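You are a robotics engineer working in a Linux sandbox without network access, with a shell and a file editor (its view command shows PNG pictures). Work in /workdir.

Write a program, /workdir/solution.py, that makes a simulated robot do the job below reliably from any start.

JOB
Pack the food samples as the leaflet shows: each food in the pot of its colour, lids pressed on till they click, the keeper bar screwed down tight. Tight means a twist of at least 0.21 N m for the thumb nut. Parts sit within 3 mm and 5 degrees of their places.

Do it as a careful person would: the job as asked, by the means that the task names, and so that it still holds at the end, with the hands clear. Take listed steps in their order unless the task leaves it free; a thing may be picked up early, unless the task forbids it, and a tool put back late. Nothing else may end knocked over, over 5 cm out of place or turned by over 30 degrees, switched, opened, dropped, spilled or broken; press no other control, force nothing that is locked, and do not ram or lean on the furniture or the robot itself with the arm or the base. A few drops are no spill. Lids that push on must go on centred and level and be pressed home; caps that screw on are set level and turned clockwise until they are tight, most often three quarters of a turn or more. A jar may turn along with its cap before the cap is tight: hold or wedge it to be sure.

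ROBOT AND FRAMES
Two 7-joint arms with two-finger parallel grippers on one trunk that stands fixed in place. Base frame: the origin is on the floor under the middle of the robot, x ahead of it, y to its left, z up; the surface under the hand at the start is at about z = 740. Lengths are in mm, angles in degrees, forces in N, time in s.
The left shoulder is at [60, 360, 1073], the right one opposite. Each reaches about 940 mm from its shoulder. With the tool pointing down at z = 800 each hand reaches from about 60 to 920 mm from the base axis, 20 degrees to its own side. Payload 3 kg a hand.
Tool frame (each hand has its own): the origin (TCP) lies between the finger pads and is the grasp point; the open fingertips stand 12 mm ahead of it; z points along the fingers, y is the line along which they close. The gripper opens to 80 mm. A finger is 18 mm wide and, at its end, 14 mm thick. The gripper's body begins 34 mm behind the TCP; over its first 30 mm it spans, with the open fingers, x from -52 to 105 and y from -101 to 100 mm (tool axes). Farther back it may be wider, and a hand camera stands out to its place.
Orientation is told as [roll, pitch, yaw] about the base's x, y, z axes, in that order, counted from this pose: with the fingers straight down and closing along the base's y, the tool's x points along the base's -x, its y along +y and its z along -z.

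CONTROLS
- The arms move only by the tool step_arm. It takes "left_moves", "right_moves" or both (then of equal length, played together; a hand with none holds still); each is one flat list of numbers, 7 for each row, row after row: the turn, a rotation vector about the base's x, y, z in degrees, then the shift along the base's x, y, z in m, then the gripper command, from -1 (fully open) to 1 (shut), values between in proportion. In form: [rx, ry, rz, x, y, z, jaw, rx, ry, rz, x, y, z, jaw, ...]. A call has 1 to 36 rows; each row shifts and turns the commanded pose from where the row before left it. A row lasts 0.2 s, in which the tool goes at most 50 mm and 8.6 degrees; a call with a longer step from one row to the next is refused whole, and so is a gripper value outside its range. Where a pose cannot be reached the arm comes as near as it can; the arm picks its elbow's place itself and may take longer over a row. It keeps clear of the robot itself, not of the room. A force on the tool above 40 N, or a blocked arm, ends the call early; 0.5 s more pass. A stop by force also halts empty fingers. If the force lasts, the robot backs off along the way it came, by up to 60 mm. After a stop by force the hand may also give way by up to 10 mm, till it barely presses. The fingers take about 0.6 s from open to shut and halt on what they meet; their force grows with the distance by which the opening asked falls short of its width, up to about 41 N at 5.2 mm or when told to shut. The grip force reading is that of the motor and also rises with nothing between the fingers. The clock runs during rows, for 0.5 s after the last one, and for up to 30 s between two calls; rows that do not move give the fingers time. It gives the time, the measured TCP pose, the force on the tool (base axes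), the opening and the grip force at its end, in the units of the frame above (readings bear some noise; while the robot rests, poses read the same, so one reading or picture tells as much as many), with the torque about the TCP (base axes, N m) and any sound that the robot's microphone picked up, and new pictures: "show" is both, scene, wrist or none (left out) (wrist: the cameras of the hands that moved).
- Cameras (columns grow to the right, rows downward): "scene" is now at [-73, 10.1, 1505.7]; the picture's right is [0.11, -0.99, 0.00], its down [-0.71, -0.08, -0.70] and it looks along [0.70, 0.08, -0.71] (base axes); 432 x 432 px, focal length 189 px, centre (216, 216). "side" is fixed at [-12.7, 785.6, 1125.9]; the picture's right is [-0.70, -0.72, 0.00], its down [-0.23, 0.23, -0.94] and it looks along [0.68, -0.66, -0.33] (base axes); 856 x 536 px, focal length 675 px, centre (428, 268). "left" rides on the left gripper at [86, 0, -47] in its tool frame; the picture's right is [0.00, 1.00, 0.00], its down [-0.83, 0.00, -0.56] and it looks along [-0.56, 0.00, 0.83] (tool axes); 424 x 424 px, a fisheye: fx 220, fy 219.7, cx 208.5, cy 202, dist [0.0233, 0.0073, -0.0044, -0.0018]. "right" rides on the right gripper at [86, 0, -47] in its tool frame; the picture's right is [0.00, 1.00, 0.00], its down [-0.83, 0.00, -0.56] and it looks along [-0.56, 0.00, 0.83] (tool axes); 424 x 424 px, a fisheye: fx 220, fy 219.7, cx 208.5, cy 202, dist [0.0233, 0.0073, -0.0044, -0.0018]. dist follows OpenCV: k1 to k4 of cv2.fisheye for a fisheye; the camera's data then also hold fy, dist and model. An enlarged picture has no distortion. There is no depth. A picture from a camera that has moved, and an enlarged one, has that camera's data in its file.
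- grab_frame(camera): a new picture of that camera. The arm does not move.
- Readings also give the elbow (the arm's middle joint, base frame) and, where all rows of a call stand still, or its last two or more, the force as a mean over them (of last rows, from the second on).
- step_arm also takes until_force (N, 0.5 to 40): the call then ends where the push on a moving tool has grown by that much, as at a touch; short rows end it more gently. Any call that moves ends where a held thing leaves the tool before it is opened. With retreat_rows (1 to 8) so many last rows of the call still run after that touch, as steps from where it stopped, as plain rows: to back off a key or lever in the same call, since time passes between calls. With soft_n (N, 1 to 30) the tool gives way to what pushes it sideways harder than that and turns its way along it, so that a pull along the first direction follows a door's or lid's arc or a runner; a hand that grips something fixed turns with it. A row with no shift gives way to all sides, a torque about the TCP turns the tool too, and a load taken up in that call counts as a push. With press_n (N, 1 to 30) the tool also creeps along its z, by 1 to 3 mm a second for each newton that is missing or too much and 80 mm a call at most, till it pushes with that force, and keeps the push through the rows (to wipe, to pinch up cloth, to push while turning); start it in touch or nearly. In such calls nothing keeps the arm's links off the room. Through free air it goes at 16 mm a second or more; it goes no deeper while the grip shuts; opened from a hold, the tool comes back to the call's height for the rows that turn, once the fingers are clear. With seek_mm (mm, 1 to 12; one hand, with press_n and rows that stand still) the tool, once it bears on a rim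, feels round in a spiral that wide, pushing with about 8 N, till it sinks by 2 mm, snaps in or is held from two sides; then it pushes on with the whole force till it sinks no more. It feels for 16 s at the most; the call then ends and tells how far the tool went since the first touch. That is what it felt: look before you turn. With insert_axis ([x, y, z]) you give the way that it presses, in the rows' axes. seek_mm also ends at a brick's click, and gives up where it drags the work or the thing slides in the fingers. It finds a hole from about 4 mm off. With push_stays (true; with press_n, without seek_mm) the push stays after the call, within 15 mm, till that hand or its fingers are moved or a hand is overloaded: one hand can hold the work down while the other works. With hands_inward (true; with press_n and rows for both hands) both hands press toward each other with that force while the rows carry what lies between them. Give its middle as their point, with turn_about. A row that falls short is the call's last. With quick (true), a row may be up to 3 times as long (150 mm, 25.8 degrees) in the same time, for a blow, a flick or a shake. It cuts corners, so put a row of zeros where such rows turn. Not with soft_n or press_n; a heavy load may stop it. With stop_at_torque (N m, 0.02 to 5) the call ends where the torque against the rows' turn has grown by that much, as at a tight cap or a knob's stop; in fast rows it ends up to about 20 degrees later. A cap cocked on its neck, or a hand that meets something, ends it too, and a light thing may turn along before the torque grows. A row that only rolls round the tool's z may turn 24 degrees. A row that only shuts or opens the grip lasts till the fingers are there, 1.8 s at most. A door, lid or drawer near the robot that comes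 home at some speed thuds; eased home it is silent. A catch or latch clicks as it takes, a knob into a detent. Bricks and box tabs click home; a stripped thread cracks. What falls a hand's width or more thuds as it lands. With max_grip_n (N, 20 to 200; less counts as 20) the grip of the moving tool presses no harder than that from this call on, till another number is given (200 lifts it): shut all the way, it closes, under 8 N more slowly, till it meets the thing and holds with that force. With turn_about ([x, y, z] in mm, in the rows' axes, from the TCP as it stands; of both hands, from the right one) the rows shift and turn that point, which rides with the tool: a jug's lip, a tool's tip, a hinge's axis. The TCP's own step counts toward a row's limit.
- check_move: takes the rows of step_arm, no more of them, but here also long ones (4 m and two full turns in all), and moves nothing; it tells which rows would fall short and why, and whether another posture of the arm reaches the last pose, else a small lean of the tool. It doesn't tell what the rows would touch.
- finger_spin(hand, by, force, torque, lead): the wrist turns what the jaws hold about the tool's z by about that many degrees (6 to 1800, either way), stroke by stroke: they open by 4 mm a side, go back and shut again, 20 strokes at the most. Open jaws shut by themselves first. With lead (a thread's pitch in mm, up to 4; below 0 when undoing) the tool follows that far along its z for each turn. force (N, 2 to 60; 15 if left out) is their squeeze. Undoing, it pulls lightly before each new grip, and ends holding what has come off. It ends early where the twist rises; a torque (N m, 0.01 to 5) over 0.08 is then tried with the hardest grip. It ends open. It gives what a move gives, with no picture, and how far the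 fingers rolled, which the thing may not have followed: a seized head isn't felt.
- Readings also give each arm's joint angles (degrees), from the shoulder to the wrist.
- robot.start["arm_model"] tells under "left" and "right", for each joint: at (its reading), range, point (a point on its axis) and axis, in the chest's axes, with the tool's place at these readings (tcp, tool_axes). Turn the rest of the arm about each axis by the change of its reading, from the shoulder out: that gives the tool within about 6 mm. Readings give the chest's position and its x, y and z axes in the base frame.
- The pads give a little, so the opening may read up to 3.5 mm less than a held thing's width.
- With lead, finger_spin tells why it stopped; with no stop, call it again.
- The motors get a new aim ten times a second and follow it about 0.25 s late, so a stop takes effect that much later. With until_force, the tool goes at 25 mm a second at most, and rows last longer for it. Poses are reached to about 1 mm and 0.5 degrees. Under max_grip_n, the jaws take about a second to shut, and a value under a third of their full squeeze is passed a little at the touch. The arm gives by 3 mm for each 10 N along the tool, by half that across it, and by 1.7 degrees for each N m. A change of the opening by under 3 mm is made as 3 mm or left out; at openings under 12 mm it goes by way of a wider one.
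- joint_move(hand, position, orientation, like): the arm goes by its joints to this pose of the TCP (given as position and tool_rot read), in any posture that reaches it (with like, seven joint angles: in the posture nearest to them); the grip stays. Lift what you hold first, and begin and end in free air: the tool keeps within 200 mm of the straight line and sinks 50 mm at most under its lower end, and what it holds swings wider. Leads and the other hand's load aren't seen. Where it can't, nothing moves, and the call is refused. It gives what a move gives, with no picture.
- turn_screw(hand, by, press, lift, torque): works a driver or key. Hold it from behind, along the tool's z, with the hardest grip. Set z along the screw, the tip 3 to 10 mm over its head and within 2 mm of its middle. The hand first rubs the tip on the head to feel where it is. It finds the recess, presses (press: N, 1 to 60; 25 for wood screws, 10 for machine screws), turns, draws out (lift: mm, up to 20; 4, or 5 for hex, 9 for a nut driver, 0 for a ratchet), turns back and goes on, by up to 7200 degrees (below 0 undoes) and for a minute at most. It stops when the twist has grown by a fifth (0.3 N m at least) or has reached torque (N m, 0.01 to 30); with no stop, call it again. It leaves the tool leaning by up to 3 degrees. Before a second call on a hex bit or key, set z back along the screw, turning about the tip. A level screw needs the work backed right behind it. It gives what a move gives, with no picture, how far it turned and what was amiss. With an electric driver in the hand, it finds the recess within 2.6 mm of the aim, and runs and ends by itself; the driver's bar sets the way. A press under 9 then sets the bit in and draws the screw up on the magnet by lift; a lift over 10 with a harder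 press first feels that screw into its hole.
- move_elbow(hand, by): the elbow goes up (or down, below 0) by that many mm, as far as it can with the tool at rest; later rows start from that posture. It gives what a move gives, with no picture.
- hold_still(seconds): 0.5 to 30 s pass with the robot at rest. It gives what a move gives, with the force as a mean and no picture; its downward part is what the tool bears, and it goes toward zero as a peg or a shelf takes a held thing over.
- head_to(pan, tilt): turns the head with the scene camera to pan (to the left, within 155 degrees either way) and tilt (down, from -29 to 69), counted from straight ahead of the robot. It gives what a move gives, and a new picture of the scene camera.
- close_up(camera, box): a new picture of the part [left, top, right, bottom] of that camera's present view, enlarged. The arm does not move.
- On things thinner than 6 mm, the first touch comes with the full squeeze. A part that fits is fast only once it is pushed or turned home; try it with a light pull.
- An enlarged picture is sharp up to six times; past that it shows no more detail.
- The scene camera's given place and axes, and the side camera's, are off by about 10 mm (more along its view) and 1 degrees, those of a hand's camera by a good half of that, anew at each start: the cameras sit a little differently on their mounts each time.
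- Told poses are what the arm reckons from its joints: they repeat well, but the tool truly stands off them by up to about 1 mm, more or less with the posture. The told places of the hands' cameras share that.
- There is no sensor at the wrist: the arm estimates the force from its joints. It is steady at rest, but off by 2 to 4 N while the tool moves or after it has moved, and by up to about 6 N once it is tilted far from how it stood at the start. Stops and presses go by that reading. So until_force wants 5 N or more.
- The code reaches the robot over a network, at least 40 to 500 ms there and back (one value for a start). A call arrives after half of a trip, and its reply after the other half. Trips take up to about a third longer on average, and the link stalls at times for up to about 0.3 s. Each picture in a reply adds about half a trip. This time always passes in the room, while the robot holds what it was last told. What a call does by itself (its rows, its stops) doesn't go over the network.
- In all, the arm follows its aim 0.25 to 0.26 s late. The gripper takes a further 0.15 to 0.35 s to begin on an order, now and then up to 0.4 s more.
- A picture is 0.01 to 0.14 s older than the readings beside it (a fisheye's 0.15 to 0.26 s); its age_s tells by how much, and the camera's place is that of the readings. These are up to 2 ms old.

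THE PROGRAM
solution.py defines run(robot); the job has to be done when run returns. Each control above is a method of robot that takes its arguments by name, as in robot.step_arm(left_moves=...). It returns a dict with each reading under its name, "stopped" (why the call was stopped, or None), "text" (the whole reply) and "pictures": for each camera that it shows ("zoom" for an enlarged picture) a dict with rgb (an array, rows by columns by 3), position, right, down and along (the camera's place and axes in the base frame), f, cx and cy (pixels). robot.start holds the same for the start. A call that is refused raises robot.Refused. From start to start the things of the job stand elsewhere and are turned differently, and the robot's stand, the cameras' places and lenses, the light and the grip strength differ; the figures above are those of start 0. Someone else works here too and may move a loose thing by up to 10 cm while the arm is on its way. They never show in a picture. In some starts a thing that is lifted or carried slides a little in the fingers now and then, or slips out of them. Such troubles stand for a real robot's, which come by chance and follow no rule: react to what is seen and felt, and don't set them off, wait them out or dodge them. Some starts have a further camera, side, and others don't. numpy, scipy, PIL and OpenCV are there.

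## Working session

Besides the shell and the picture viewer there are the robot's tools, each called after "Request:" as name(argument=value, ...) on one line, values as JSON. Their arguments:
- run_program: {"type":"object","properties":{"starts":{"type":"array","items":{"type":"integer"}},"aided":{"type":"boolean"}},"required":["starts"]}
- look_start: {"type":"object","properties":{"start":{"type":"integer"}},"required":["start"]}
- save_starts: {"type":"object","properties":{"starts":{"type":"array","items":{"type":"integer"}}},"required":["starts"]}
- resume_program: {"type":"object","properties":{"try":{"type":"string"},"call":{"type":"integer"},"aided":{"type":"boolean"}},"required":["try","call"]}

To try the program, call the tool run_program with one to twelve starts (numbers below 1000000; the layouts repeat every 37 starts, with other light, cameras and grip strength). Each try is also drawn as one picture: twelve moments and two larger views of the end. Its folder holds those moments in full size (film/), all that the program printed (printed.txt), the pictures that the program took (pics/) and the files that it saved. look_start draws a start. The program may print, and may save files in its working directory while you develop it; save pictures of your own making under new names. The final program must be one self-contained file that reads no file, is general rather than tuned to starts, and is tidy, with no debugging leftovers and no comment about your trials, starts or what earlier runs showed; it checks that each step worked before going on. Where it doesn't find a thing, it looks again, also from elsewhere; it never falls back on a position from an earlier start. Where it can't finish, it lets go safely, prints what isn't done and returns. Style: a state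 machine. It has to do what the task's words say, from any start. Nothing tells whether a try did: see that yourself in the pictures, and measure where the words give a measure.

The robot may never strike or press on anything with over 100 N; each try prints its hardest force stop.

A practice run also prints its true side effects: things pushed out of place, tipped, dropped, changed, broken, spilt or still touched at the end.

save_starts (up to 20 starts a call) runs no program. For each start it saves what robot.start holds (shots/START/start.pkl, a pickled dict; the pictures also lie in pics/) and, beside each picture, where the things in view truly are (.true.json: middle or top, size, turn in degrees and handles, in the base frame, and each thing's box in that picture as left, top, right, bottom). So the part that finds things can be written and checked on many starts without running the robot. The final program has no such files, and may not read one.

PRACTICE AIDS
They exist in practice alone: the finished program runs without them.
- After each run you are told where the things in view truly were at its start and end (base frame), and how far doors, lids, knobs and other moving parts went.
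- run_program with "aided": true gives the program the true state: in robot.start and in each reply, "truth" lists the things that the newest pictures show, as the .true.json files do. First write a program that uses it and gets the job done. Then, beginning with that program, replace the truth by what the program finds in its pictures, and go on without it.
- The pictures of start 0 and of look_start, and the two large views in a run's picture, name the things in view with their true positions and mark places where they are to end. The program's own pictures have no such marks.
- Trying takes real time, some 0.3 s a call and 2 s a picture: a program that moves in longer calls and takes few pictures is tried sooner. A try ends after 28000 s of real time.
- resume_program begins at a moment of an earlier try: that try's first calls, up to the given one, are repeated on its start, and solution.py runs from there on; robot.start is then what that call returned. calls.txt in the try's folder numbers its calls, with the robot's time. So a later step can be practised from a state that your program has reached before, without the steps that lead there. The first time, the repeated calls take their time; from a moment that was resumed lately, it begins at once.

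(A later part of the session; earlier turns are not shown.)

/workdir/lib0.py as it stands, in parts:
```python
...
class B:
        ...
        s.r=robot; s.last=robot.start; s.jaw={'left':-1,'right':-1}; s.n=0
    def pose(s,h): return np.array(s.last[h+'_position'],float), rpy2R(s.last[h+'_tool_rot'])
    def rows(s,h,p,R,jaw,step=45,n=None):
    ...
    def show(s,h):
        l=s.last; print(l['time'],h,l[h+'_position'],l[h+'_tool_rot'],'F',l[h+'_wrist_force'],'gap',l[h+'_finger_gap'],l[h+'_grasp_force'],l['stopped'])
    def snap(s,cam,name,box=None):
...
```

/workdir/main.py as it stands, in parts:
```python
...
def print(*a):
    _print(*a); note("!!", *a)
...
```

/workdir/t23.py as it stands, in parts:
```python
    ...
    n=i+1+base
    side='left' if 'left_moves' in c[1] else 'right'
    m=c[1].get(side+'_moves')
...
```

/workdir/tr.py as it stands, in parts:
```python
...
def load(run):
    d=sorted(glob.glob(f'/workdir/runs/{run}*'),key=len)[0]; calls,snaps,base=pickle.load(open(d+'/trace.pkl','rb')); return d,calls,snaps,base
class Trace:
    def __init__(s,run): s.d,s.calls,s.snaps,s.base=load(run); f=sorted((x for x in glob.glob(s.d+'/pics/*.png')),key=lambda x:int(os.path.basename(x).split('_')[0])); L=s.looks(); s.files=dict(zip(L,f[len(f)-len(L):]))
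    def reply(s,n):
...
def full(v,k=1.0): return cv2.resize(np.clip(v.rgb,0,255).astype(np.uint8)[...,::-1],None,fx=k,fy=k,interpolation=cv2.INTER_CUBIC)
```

Request:
run_program(starts=[19,21,22,23,26,28,29,30,31,32,33,82])

```text
start 19: the program ran to its end; ended at 1126 s after 614 calls; force stops 0; side effects: none; picture: runs/040_start19/film.png
truly, at the start (base frame, mm): sample carrier middle [662.0, 136.0, 782.0], turned -89.0 degrees; white sample pot middle [680.0, 642.0, 762.0], turned 141.0 degrees; rice ball middle [499.0, -233.0, 756.0], turned -80.0 degrees; brown sample pot middle [808.0, 400.0, 762.0], turned 57.0 degrees; chicken bite middle [574.0, -165.0, 755.0], turned -66.0 degrees; orange sample pot middle [620.0, 532.0, 762.0], turned -41.0 degrees; carrot round middle [509.0, -89.0, 755.0], turned -94.0 degrees; yellow sample pot middle [727.0, 464.0, 762.0], turned -19.0 degrees; small corn round middle [504.0, -161.0, 754.0], turned -87.0 degrees; green sample pot middle [527.0, 632.0, 762.0], turned -63.0 degrees; chayote cube middle [579.0, -93.0, 755.0], turned -73.0 degrees; red sample pot middle [636.0, 434.0, 762.0], turned -78.0 degrees; watermelon cube middle [569.0, -237.0, 755.0], turned -59.0 degrees; keeper bar middle [721.0, -142.0, 757.0], turned -86.0 degrees; pot lid middle [484.0, 325.0, 747.0], turned 13.0 degrees; pot lid middle [702.0, 321.0, 747.0], turned 110.0 degrees
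truly, at the end (base frame, mm): sample carrier middle [661.0, 135.0, 782.0], turned -89.0 degrees; white sample pot middle [706.0, 218.0, 770.0], turned 143.0 degrees; rice ball middle [704.0, 219.0, 764.0], turned -88.0 degrees; brown sample pot middle [708.0, 136.0, 770.0], turned 53.0 degrees; chicken bite middle [707.0, 135.0, 763.0], turned -93.0 degrees; orange sample pot middle [708.0, 54.0, 770.0], turned -46.0 degrees; carrot round middle [709.0, 54.0, 762.0], turned -88.0 degrees; yellow sample pot middle [615.0, 217.0, 769.0], turned -30.0 degrees; small corn round middle [613.0, 214.0, 761.0], turned -87.0 degrees; green sample pot middle [616.0, 135.0, 769.0], turned -82.0 degrees; chayote cube middle [613.0, 135.0, 762.0], turned -90.0 degrees; red sample pot middle [617.0, 52.0, 769.0], turned -93.0 degrees; watermelon cube middle [616.0, 53.0, 762.0], turned -89.0 degrees; keeper bar middle [661.0, 135.0, 801.0], turned -90.0 degrees; pot lid middle [617.0, 52.0, 789.0], turned 14.0 degrees; pot lid middle [707.0, 136.0, 790.0], turned 152.0 degrees
grasp: the yellow pot is not where it was

start 21: the program ran to its end; ended at 1230 s after 654 calls; force stops 0; side effects: none; picture: runs/040_start21/film.png
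truly, at the start (base frame, mm): sample carrier middle [695.0, 40.0, 782.0], turned -90.0 degrees; white sample pot middle [833.0, 38.0, 762.0], turned 96.0 degrees; rice ball middle [572.0, -361.0, 756.0], turned -80.0 degrees; brown sample pot middle [713.0, 308.0, 762.0], turned 8.0 degrees; chicken bite middle [647.0, -293.0, 755.0], turned -66.0 degrees; orange sample pot middle [705.0, 558.0, 762.0], turned -43.0 degrees; carrot round middle [582.0, -217.0, 755.0], turned -94.0 degrees; yellow sample pot middle [831.0, 213.0, 762.0], turned 174.0 degrees; small corn round middle [577.0, -288.0, 754.0], turned -87.0 degrees; green sample pot middle [787.0, 477.0, 762.0], turned -168.0 degrees; chayote cube middle [651.0, -221.0, 755.0], turned -73.0 degrees; red sample pot middle [508.0, 320.0, 762.0], turned -115.0 degrees; watermelon cube middle [642.0, -365.0, 755.0], turned -59.0 degrees; keeper bar middle [803.0, -249.0, 757.0], turned -109.0 degrees; pot lid middle [651.0, 415.0, 747.0], turned -147.0 degrees; pot lid middle [849.0, 366.0, 747.0], turned -178.0 degrees
truly, at the end (base frame, mm): sample carrier middle [696.0, 40.0, 782.0], turned -90.0 degrees; white sample pot middle [742.0, 120.0, 769.0], turned 146.0 degrees; rice ball middle [738.0, 119.0, 763.0], turned -79.0 degrees; brown sample pot middle [742.0, 38.0, 769.0], turned 4.0 degrees; chicken bite middle [743.0, 37.0, 762.0], turned -86.0 degrees; orange sample pot middle [741.0, -44.0, 769.0], turned -43.0 degrees; carrot round middle [744.0, -44.0, 762.0], turned -89.0 degrees; yellow sample pot middle [651.0, 121.0, 769.0], turned 173.0 degrees; small corn round middle [650.0, 120.0, 761.0], turned -83.0 degrees; green sample pot middle [650.0, 39.0, 769.0], turned 31.0 degrees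; chayote cube middle [650.0, 39.0, 762.0], turned 0.0 degrees; red sample pot middle [650.0, -43.0, 769.0], turned -116.0 degrees; watermelon cube middle [649.0, -42.0, 762.0], turned -91.0 degrees; keeper bar middle [696.0, 39.0, 801.0], turned -91.0 degrees; pot lid middle [651.0, 39.0, 789.0], turned -168.0 degrees; pot lid middle [651.0, -43.0, 790.0], turned -178.0 degrees

start 22: the program ran to its end; ended at 1381 s after 658 calls; force stops 0; side effects: none; picture: runs/040_start22/film.png
truly, at the start (base frame, mm): sample carrier middle [565.0, 90.0, 782.0], turned -90.0 degrees; white sample pot middle [588.0, 556.0, 762.0], turned 1.0 degrees; rice ball middle [456.0, -324.0, 756.0], turned -75.0 degrees; brown sample pot middle [490.0, 349.0, 762.0], turned -77.0 degrees; chicken bite middle [525.0, -250.0, 755.0], turned -61.0 degrees; orange sample pot middle [804.0, 400.0, 762.0], turned -79.0 degrees; carrot round middle [454.0, -179.0, 755.0], turned -89.0 degrees; yellow sample pot middle [870.0, 517.0, 762.0], turned -11.0 degrees; small corn round middle [455.0, -251.0, 754.0], turned -82.0 degrees; green sample pot middle [606.0, 291.0, 762.0], turned -165.0 degrees; chayote cube middle [524.0, -178.0, 755.0], turned -68.0 degrees; red sample pot middle [643.0, 480.0, 762.0], turned 171.0 degrees; watermelon cube middle [526.0, -322.0, 755.0], turned -54.0 degrees; keeper bar middle [697.0, -237.0, 757.0], turned -74.0 degrees; pot lid middle [496.0, 424.0, 747.0], turned 2.0 degrees; pot lid middle [379.0, 358.0, 747.0], turned -108.0 degrees
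truly, at the end (base frame, mm): sample carrier middle [565.0, 89.0, 782.0], turned -90.0 degrees; white sample pot middle [610.0, 171.0, 770.0], turned 17.0 degrees; rice ball middle [604.0, 171.0, 764.0], turned -66.0 degrees; brown sample pot middle [611.0, 88.0, 769.0], turned -81.0 degrees; chicken bite middle [612.0, 87.0, 762.0], turned -81.0 degrees; orange sample pot middle [611.0, 6.0, 769.0], turned -79.0 degrees; carrot round middle [610.0, 7.0, 762.0], turned -84.0 degrees; yellow sample pot middle [519.0, 171.0, 770.0], turned -45.0 degrees; small corn round middle [522.0, 172.0, 762.0], turned -76.0 degrees; green sample pot middle [520.0, 90.0, 770.0], turned 34.0 degrees; chayote cube middle [518.0, 89.0, 762.0], turned -2.0 degrees; red sample pot middle [520.0, 8.0, 769.0], turned 156.0 degrees; watermelon cube middle [519.0, 10.0, 762.0], turned -92.0 degrees; keeper bar middle [565.0, 89.0, 801.0], turned -90.0 degrees; pot lid middle [520.0, 90.0, 790.0], turned 9.0 degrees; pot lid middle [520.0, 8.0, 790.0], turned -113.0 degrees
grasp: the lid is not where it was
seat: the keeper bar does not find its way in

start 23: the program ran to its end; ended at 1209 s after 669 calls; force stops 0; side effects: none; picture: runs/040_start23/film.png
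truly, at the start (base frame, mm): sample carrier middle [694.0, 76.0, 782.0], turned -91.0 degrees; white sample pot middle [858.0, 456.0, 762.0], turned 36.0 degrees; rice ball middle [546.0, -304.0, 756.0], turned -72.0 degrees; brown sample pot middle [511.0, 353.0, 762.0], turned -134.0 degrees; chicken bite middle [610.0, -227.0, 755.0], turned -58.0 degrees; orange sample pot middle [928.0, 344.0, 762.0], turned 12.0 degrees; carrot round middle [535.0, -160.0, 755.0], turned -86.0 degrees; yellow sample pot middle [882.0, 243.0, 762.0], turned 2.0 degrees; small corn round middle [541.0, -232.0, 754.0], turned -79.0 degrees; green sample pot middle [769.0, 473.0, 762.0], turned 82.0 degrees; chayote cube middle [605.0, -155.0, 755.0], turned -65.0 degrees; red sample pot middle [812.0, 362.0, 762.0], turned -68.0 degrees; watermelon cube middle [616.0, -299.0, 755.0], turned -51.0 degrees; keeper bar middle [741.0, -178.0, 757.0], turned -88.0 degrees; pot lid middle [605.0, 560.0, 747.0], turned 31.0 degrees; pot lid middle [483.0, 249.0, 747.0], turned -13.0 degrees
truly, at the end (base frame, mm): sample carrier middle [694.0, 75.0, 782.0], turned -91.0 degrees; white sample pot middle [740.0, 157.0, 770.0], turned 64.0 degrees; rice ball middle [735.0, 159.0, 763.0], turned -64.0 degrees; brown sample pot middle [739.0, 74.0, 769.0], turned -139.0 degrees; chicken bite middle [739.0, 74.0, 762.0], turned -101.0 degrees; orange sample pot middle [737.0, -8.0, 769.0], turned 37.0 degrees; carrot round middle [738.0, -7.0, 762.0], turned -86.0 degrees; yellow sample pot middle [649.0, 157.0, 770.0], turned -4.0 degrees; small corn round middle [649.0, 157.0, 762.0], turned -75.0 degrees; green sample pot middle [648.0, 77.0, 770.0], turned -79.0 degrees; chayote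 cube middle [646.0, 75.0, 762.0], turned -92.0 degrees; red sample pot middle [647.0, -6.0, 769.0], turned -69.0 degrees; watermelon cube middle [646.0, -6.0, 762.0], turned -91.0 degrees; keeper bar middle [694.0, 74.0, 801.0], turned -92.0 degrees; pot lid middle [649.0, 157.0, 790.0], turned 15.0 degrees; pot lid middle [740.0, 157.0, 790.0], turned 30.0 degrees

start 26: the program ran to its end; ended at 1170 s after 626 calls; force stops 0; side effects: none; picture: runs/040_start26/film.png
truly, at the start (base frame, mm): sample carrier middle [666.0, 164.0, 782.0], turned 88.0 degrees; white sample pot middle [821.0, 293.0, 762.0], turned 72.0 degrees; rice ball middle [574.0, -198.0, 756.0], turned -70.0 degrees; brown sample pot middle [806.0, 382.0, 762.0], turned 80.0 degrees; chicken bite middle [636.0, -119.0, 755.0], turned -56.0 degrees; orange sample pot middle [900.0, 606.0, 762.0], turned 137.0 degrees; carrot round middle [560.0, -54.0, 755.0], turned -84.0 degrees; yellow sample pot middle [804.0, 538.0, 762.0], turned 106.0 degrees; small corn round middle [567.0, -126.0, 754.0], turned -77.0 degrees; green sample pot middle [631.0, 654.0, 762.0], turned 169.0 degrees; chayote cube middle [629.0, -48.0, 755.0], turned -63.0 degrees; red sample pot middle [808.0, 166.0, 762.0], turned -86.0 degrees; watermelon cube middle [643.0, -191.0, 755.0], turned -49.0 degrees; keeper bar middle [790.0, -119.0, 757.0], turned -109.0 degrees; pot lid middle [536.0, 603.0, 747.0], turned -86.0 degrees; pot lid middle [574.0, 515.0, 747.0], turned 137.0 degrees
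truly, at the end (base frame, mm): sample carrier middle [665.0, 164.0, 782.0], turned 88.0 degrees; white sample pot middle [616.0, 83.0, 769.0], turned 101.0 degrees; rice ball middle [612.0, 82.0, 763.0], turned -62.0 degrees; brown sample pot middle [618.0, 166.0, 770.0], turned 74.0 degrees; chicken bite middle [616.0, 165.0, 763.0], turned -94.0 degrees; orange sample pot middle [622.0, 247.0, 769.0], turned 159.0 degrees; carrot round middle [622.0, 247.0, 762.0], turned -76.0 degrees; yellow sample pot middle [707.0, 80.0, 769.0], turned 94.0 degrees; small corn round middle [705.0, 80.0, 761.0], turned -75.0 degrees; green sample pot middle [711.0, 161.0, 769.0], turned 146.0 degrees; chayote cube middle [710.0, 161.0, 762.0], turned -2.0 degrees; red sample pot middle [714.0, 244.0, 770.0], turned -88.0 degrees; watermelon cube middle [713.0, 244.0, 763.0], turned -4.0 degrees; keeper bar middle [665.0, 163.0, 801.0], turned -93.0 degrees; pot lid middle [707.0, 80.0, 789.0], turned -130.0 degrees; pot lid middle [710.0, 161.0, 789.0], turned 139.0 degrees

start 28: the program ran to its end; ended at 1201 s after 616 calls; force stops 0; side effects: none; picture: runs/040_start28/film.png
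truly, at the start (base frame, mm): sample carrier middle [645.0, 83.0, 782.0], turned -10.0 degrees; white sample pot middle [732.0, 370.0, 762.0], turned -97.0 degrees; rice ball middle [492.0, -280.0, 756.0], turned -85.0 degrees; brown sample pot middle [466.0, 419.0, 762.0], turned 144.0 degrees; chicken bite middle [572.0, -219.0, 755.0], turned -71.0 degrees; orange sample pot middle [771.0, 494.0, 762.0], turned -175.0 degrees; carrot round middle [514.0, -137.0, 755.0], turned -99.0 degrees; yellow sample pot middle [888.0, 307.0, 762.0], turned -139.0 degrees; small corn round middle [503.0, -208.0, 754.0], turned -92.0 degrees; green sample pot middle [601.0, 476.0, 762.0], turned -135.0 degrees; chayote cube middle [583.0, -147.0, 755.0], turned -78.0 degrees; red sample pot middle [653.0, 362.0, 762.0], turned 22.0 degrees; watermelon cube middle [562.0, -290.0, 755.0], turned -64.0 degrees; keeper bar middle [734.0, -177.0, 757.0], turned -78.0 degrees; pot lid middle [559.0, 361.0, 747.0], turned -144.0 degrees; pot lid middle [474.0, 300.0, 747.0], turned -88.0 degrees
truly, at the end (base frame, mm): sample carrier middle [645.0, 83.0, 782.0], turned -11.0 degrees; white sample pot middle [574.0, 142.0, 770.0], turned -118.0 degrees; rice ball middle [570.0, 142.0, 764.0], turned -105.0 degrees; brown sample pot middle [654.0, 128.0, 769.0], turned -173.0 degrees; chicken bite middle [656.0, 127.0, 762.0], turned -11.0 degrees; orange sample pot middle [735.0, 112.0, 769.0], turned 178.0 degrees; carrot round middle [736.0, 115.0, 762.0], turned -91.0 degrees; yellow sample pot middle [558.0, 53.0, 769.0], turned -155.0 degrees; small corn round middle [557.0, 52.0, 761.0], turned -68.0 degrees; green sample pot middle [638.0, 38.0, 770.0], turned 156.0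 degrees; chayote cube middle [639.0, 39.0, 762.0], turned -103.0 degrees; red sample pot middle [718.0, 23.0, 769.0], turned 13.0 degrees; watermelon cube middle [717.0, 23.0, 762.0], turned -103.0 degrees; keeper bar middle [645.0, 82.0, 801.0], turned -10.0 degrees; pot lid middle [638.0, 38.0, 790.0], turned 176.0 degrees; pot lid middle [719.0, 24.0, 790.0], turned -85.0 degrees

start 29: the program ran to its end; ended at 1288 s after 674 calls; force stops 0; side effects: none; picture: runs/040_start29/film.png
truly, at the start (base frame, mm): sample carrier middle [667.0, 135.0, 782.0], turned -90.0 degrees; white sample pot middle [865.0, 464.0, 762.0], turned -180.0 degrees; rice ball middle [495.0, -254.0, 756.0], turned -76.0 degrees; brown sample pot middle [564.0, 337.0, 762.0], turned 55.0 degrees; chicken bite middle [564.0, -181.0, 755.0], turned -62.0 degrees; orange sample pot middle [733.0, 627.0, 762.0], turned 99.0 degrees; carrot round middle [494.0, -109.0, 755.0], turned -90.0 degrees; yellow sample pot middle [518.0, 438.0, 762.0], turned 13.0 degrees; small corn round middle [495.0, -181.0, 754.0], turned -83.0 degrees; green sample pot middle [631.0, 570.0, 762.0], turned -137.0 degrees; chayote cube middle [564.0, -109.0, 755.0], turned -69.0 degrees; red sample pot middle [677.0, 398.0, 762.0], turned -68.0 degrees; watermelon cube middle [565.0, -253.0, 755.0], turned -55.0 degrees; keeper bar middle [671.0, -149.0, 757.0], turned -97.0 degrees; pot lid middle [539.0, 580.0, 747.0], turned 133.0 degrees; pot lid middle [418.0, 431.0, 747.0], turned -85.0 degrees
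truly, at the end (base frame, mm): sample carrier middle [667.0, 135.0, 782.0], turned -90.0 degrees; white sample pot middle [715.0, 216.0, 769.0], turned 154.0 degrees; rice ball middle [717.0, 216.0, 763.0], turned -158.0 degrees; brown sample pot middle [713.0, 133.0, 770.0], turned 50.0 degrees; chicken bite middle [712.0, 133.0, 763.0], turned -86.0 degrees; orange sample pot middle [712.0, 53.0, 769.0], turned 92.0 degrees; carrot round middle [714.0, 49.0, 762.0], turned -87.0 degrees; yellow sample pot middle [622.0, 217.0, 770.0], turned -5.0 degrees; small corn round middle [622.0, 218.0, 762.0], turned -82.0 degrees; green sample pot middle [621.0, 136.0, 769.0], turned -159.0 degrees; chayote cube middle [621.0, 136.0, 762.0], turned -1.0 degrees; red sample pot middle [621.0, 52.0, 769.0], turned -69.0 degrees; watermelon cube middle [620.0, 53.0, 762.0], turned -90.0 degrees; keeper bar middle [667.0, 135.0, 801.0], turned -91.0 degrees; pot lid middle [621.0, 136.0, 790.0], turned 81.0 degrees; pot lid middle [621.0, 52.0, 789.0], turned -86.0 degrees
approach: the rice is not where it was
approach: the rice is not where it was
approach: the rice is not where it was
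grasp: the thumb nut is not where it was

start 30: the program ran to its end; ended at 1210 s after 637 calls; force stops 0; side effects: none; picture: runs/040_start30/film.png
truly, at the start (base frame, mm): sample carrier middle [557.0, 136.0, 782.0], turned -91.0 degrees; white sample pot middle [496.0, 416.0, 762.0], turned -117.0 degrees; rice ball middle [402.0, -259.0, 756.0], turned -85.0 degrees; brown sample pot middle [576.0, 355.0, 762.0], turned -101.0 degrees; chicken bite middle [482.0, -198.0, 755.0], turned -71.0 degrees; orange sample pot middle [658.0, 625.0, 762.0], turned 135.0 degrees; carrot round middle [424.0, -116.0, 755.0], turned -99.0 degrees; yellow sample pot middle [702.0, 322.0, 762.0], turned -152.0 degrees; small corn round middle [413.0, -187.0, 754.0], turned -92.0 degrees; green sample pot middle [368.0, 510.0, 762.0], turned 14.0 degrees; chayote cube middle [493.0, -127.0, 755.0], turned -78.0 degrees; red sample pot middle [569.0, 579.0, 762.0], turned 17.0 degrees; watermelon cube middle [472.0, -269.0, 755.0], turned -64.0 degrees; keeper bar middle [619.0, -150.0, 757.0], turned -91.0 degrees; pot lid middle [358.0, 327.0, 747.0], turned 101.0 degrees; pot lid middle [396.0, 423.0, 747.0], turned -96.0 degrees
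truly, at the end (base frame, mm): sample carrier middle [557.0, 135.0, 782.0], turned -91.0 degrees; white sample pot middle [604.0, 216.0, 769.0], turned -104.0 degrees; rice ball middle [598.0, 215.0, 763.0], turned -76.0 degrees; brown sample pot middle [603.0, 135.0, 770.0], turned -108.0 degrees; chicken bite middle [600.0, 136.0, 763.0], turned -87.0 degrees; orange sample pot middle [601.0, 53.0, 769.0], turned 128.0 degrees; carrot round middle [602.0, 52.0, 762.0], turned -85.0 degrees; yellow sample pot middle [513.0, 217.0, 769.0], turned -144.0 degrees; small corn round middle [512.0, 218.0, 761.0], turned -82.0 degrees; green sample pot middle [513.0, 136.0, 769.0], turned -147.0 degrees; chayote cube middle [509.0, 132.0, 762.0], turned -89.0 degrees; red sample pot middle [511.0, 53.0, 769.0], turned 2.0 degrees; watermelon cube middle [508.0, 53.0, 762.0], turned -89.0 degrees; keeper bar middle [557.0, 135.0, 801.0], turned -92.0 degrees; pot lid middle [603.0, 216.0, 790.0], turned 94.0 degrees; pot lid middle [513.0, 136.0, 789.0], turned -118.0 degrees

start 31: the program ran to its end; ended at 1152 s after 626 calls; force stops 0; side effects: none; picture: runs/040_start31/film.png
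truly, at the start (base frame, mm): sample carrier middle [673.0, 170.0, 782.0], turned -178.0 degrees; white sample pot middle [661.0, 552.0, 762.0], turned 20.0 degrees; rice ball middle [525.0, -179.0, 756.0], turned -77.0 degrees; brown sample pot middle [448.0, 514.0, 762.0], turned 106.0 degrees; chicken bite middle [596.0, -108.0, 755.0], turned -63.0 degrees; orange sample pot middle [848.0, 377.0, 762.0], turned -98.0 degrees; carrot round middle [528.0, -34.0, 755.0], turned -91.0 degrees; yellow sample pot middle [812.0, 481.0, 762.0], turned -136.0 degrees; small corn round middle [526.0, -106.0, 754.0], turned -84.0 degrees; green sample pot middle [578.0, 504.0, 762.0], turned -149.0 degrees; chayote cube middle [598.0, -36.0, 755.0], turned -70.0 degrees; red sample pot middle [574.0, 329.0, 762.0], turned -72.0 degrees; watermelon cube middle [595.0, -180.0, 755.0], turned -56.0 degrees; keeper bar middle [722.0, -91.0, 757.0], turned -99.0 degrees; pot lid middle [468.0, 213.0, 747.0], turned -122.0 degrees; pot lid middle [813.0, 591.0, 747.0], turned -15.0 degrees
truly, at the end (base frame, mm): sample carrier middle [674.0, 167.0, 782.0], turned -178.0 degrees; white sample pot middle [759.0, 124.0, 769.0], turned 13.0 degrees; rice ball middle [756.0, 125.0, 763.0], turned -95.0 degrees; brown sample pot middle [674.0, 120.0, 769.0], turned 38.0 degrees; chicken bite middle [675.0, 118.0, 762.0], turned -1.0 degrees; orange sample pot middle [594.0, 118.0, 769.0], turned -106.0 degrees; carrot round middle [595.0, 119.0, 762.0], turned -88.0 degrees; yellow sample pot middle [754.0, 215.0, 770.0], turned -148.0 degrees; small corn round middle [752.0, 217.0, 762.0], turned -82.0 degrees; green sample pot middle [672.0, 212.0, 770.0], turned -91.0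 degrees; chayote cube middle [672.0, 214.0, 762.0], turned -88.0 degrees; red sample pot middle [591.0, 209.0, 770.0], turned -74.0 degrees; watermelon cube middle [589.0, 209.0, 763.0], turned -87.0 degrees; keeper bar middle [673.0, 166.0, 801.0], turned -178.0 degrees; pot lid middle [674.0, 120.0, 790.0], turned -159.0 degrees; pot lid middle [754.0, 215.0, 790.0], turned -22.0 degrees
grasp: the lid is not where it was

start 32: the program ran to its end; ended at 1568 s after 768 calls; force stops 0; side effects: none; picture: runs/040_start32/film.png
truly, at the start (base frame, mm): sample carrier middle [654.0, 6.0, 782.0], turned -93.0 degrees; white sample pot middle [644.0, 541.0, 762.0], turned 106.0 degrees; rice ball middle [470.0, -357.0, 756.0], turned -78.0 degrees; brown sample pot middle [525.0, 533.0, 762.0], turned 179.0 degrees; chicken bite middle [543.0, -288.0, 755.0], turned -64.0 degrees; orange sample pot middle [715.0, 378.0, 762.0], turned -172.0 degrees; carrot round middle [475.0, -213.0, 755.0], turned -92.0 degrees; yellow sample pot middle [747.0, 479.0, 762.0], turned 3.0 degrees; small corn round middle [473.0, -285.0, 754.0], turned -85.0 degrees; green sample pot middle [662.0, 214.0, 762.0], turned -89.0 degrees; chayote cube middle [545.0, -216.0, 755.0], turned -71.0 degrees; red sample pot middle [718.0, 290.0, 762.0], turned 71.0 degrees; watermelon cube middle [540.0, -359.0, 755.0], turned -57.0 degrees; keeper bar middle [782.0, -273.0, 757.0], turned -71.0 degrees; pot lid middle [467.0, 263.0, 747.0], turned 59.0 degrees; pot lid middle [470.0, 398.0, 747.0], turned 67.0 degrees
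truly, at the end (base frame, mm): sample carrier middle [653.0, 5.0, 782.0], turned -84.0 degrees; white sample pot middle [689.0, 91.0, 769.0], turned 120.0 degrees; rice ball middle [686.0, 91.0, 763.0], turned -62.0 degrees; brown sample pot middle [698.0, 10.0, 769.0], turned -164.0 degrees; chicken bite middle [698.0, 12.0, 762.0], turned -72.0 degrees; orange sample pot middle [706.0, -72.0, 769.0], turned -165.0 degrees; carrot round middle [705.0, -71.0, 762.0], turned -78.0 degrees; yellow sample pot middle [599.0, 82.0, 770.0], turned 11.0 degrees; small corn round middle [601.0, 84.0, 762.0], turned -52.0 degrees; green sample pot middle [607.0, 0.0, 769.0], turned 129.0 degrees; chayote cube middle [604.0, 1.0, 762.0], turned 8.0 degrees; red sample pot middle [616.0, -81.0, 770.0], turned 97.0 degrees; watermelon cube middle [615.0, -78.0, 763.0], turned -83.0 degrees; keeper bar middle [653.0, 5.0, 801.0], turned -84.0 degrees; pot lid middle [689.0, 91.0, 789.0], turned 74.0 degrees; pot lid middle [607.0, 1.0, 790.0], turned 56.0 degrees
grasp: the white pot is not where it was
grasp: the left hand has lost what it held

start 33: the program ran to its end; ended at 1241 s after 670 calls; force stops 0; side effects: none; picture: runs/040_start33/film.png
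truly, at the start (base frame, mm): sample carrier middle [527.0, 73.0, 782.0], turned -87.0 degrees; white sample pot middle [628.0, 342.0, 762.0], turned -101.0 degrees; rice ball middle [385.0, -294.0, 756.0], turned -74.0 degrees; brown sample pot middle [545.0, 258.0, 762.0], turned -112.0 degrees; chicken bite middle [452.0, -220.0, 755.0], turned -60.0 degrees; orange sample pot middle [772.0, 392.0, 762.0], turned -17.0 degrees; carrot round middle [380.0, -150.0, 755.0], turned -88.0 degrees; yellow sample pot middle [662.0, 268.0, 762.0], turned 12.0 degrees; small corn round middle [382.0, -222.0, 754.0], turned -81.0 degrees; green sample pot middle [492.0, 512.0, 762.0], turned 172.0 degrees; chayote cube middle [450.0, -148.0, 755.0], turned -67.0 degrees; red sample pot middle [530.0, 385.0, 762.0], turned 144.0 degrees; watermelon cube middle [455.0, -291.0, 755.0], turned -53.0 degrees; keeper bar middle [592.0, -209.0, 757.0], turned -68.0 degrees; pot lid middle [578.0, 473.0, 747.0], turned -14.0 degrees; pot lid middle [366.0, 20.0, 747.0], turned 47.0 degrees
truly, at the end (base frame, mm): sample carrier middle [527.0, 73.0, 782.0], turned -87.0 degrees; white sample pot middle [568.0, 158.0, 770.0], turned -53.0 degrees; rice ball middle [562.0, 161.0, 764.0], turned -91.0 degrees; brown sample pot middle [573.0, 77.0, 769.0], turned -115.0 degrees; chicken bite middle [573.0, 77.0, 762.0], turned -91.0 degrees; orange sample pot middle [577.0, -7.0, 770.0], turned -24.0 degrees; carrot round middle [577.0, -7.0, 762.0], turned -80.0 degrees; yellow sample pot middle [477.0, 154.0, 769.0], turned 15.0 degrees; small corn round middle [476.0, 154.0, 761.0], turned -77.0 degrees; green sample pot middle [481.0, 72.0, 769.0], turned 15.0 degrees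; chayote cube middle [480.0, 70.0, 762.0], turned -87.0 degrees; red sample pot middle [486.0, -10.0, 769.0], turned 148.0 degrees; watermelon cube middle [487.0, -8.0, 762.0], turned -86.0 degrees; keeper bar middle [526.0, 74.0, 801.0], turned -87.0 degrees; pot lid middle [477.0, 154.0, 789.0], turned -26.0 degrees; pot lid middle [576.0, -7.0, 790.0], turned 41.0 degrees

start 82: the program ran to its end; ended at 1270 s after 570 calls; force stops 0; side effects: none; picture: runs/040_start82/film.png
truly, at the start (base frame, mm): sample carrier middle [663.0, -7.0, 782.0], turned -92.0 degrees; white sample pot middle [798.0, 380.0, 762.0], turned -176.0 degrees; rice ball middle [582.0, -359.0, 756.0], turned -72.0 degrees; brown sample pot middle [532.0, 185.0, 762.0], turned -6.0 degrees; chicken bite middle [647.0, -282.0, 755.0], turned -58.0 degrees; orange sample pot middle [711.0, 197.0, 762.0], turned 159.0 degrees; carrot round middle [573.0, -215.0, 755.0], turned -86.0 degrees; yellow sample pot middle [512.0, 26.0, 762.0], turned -64.0 degrees; small corn round middle [578.0, -287.0, 754.0], turned -79.0 degrees; green sample pot middle [840.0, 294.0, 762.0], turned -5.0 degrees; chayote cube middle [643.0, -210.0, 755.0], turned -65.0 degrees; red sample pot middle [724.0, 285.0, 762.0], turned -137.0 degrees; watermelon cube middle [652.0, -354.0, 755.0], turned -51.0 degrees; keeper bar middle [837.0, -264.0, 757.0], turned -84.0 degrees; pot lid middle [534.0, 309.0, 747.0], turned -35.0 degrees; pot lid middle [557.0, 459.0, 747.0], turned 73.0 degrees
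truly, at the end (base frame, mm): sample carrier middle [663.0, -7.0, 782.0], turned -92.0 degrees; white sample pot middle [712.0, 72.0, 769.0], turned -147.0 degrees; rice ball middle [708.0, 71.0, 763.0], turned -65.0 degrees; brown sample pot middle [708.0, -8.0, 769.0], turned 13.0 degrees; chicken bite middle [706.0, -7.0, 762.0], turned -77.0 degrees; orange sample pot middle [707.0, -91.0, 769.0], turned 169.0 degrees; carrot round middle [705.0, -90.0, 762.0], turned -103.0 degrees; yellow sample pot middle [620.0, 75.0, 769.0], turned -30.0 degrees; small corn round middle [617.0, 75.0, 761.0], turned -76.0 degrees; green sample pot middle [616.0, -6.0, 769.0], turned -115.0 degrees; chayote cube middle [615.0, -5.0, 762.0], turned -2.0 degrees; red sample pot middle [615.0, -89.0, 769.0], turned -141.0 degrees; watermelon cube middle [614.0, -89.0, 762.0], turned -93.0 degrees; keeper bar middle [837.0, -264.0, 757.0], turned -84.0 degrees; pot lid middle [712.0, 72.0, 790.0], turned -6.0 degrees; pot lid middle [616.0, -6.0, 790.0], turned 36.0 degrees
grasp: the left hand has lost what it held
grasp: the left hand has lost what it held
approach: no arm can bring the lid to its place
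approach: no arm can bring the lid to its place
approach: no arm can bring the lid to its place
approach: no arm can bring the lid to its place
approach: no arm can bring the lid to its place
approach: no arm can bring the lid to its place
approach: no arm can bring the lid to its place
approach: no arm can bring the lid to its place
approach: no arm can bring the lid to its place
approach: no arm can bring the lid to its place
not done: yellow lid, bar, nut
```

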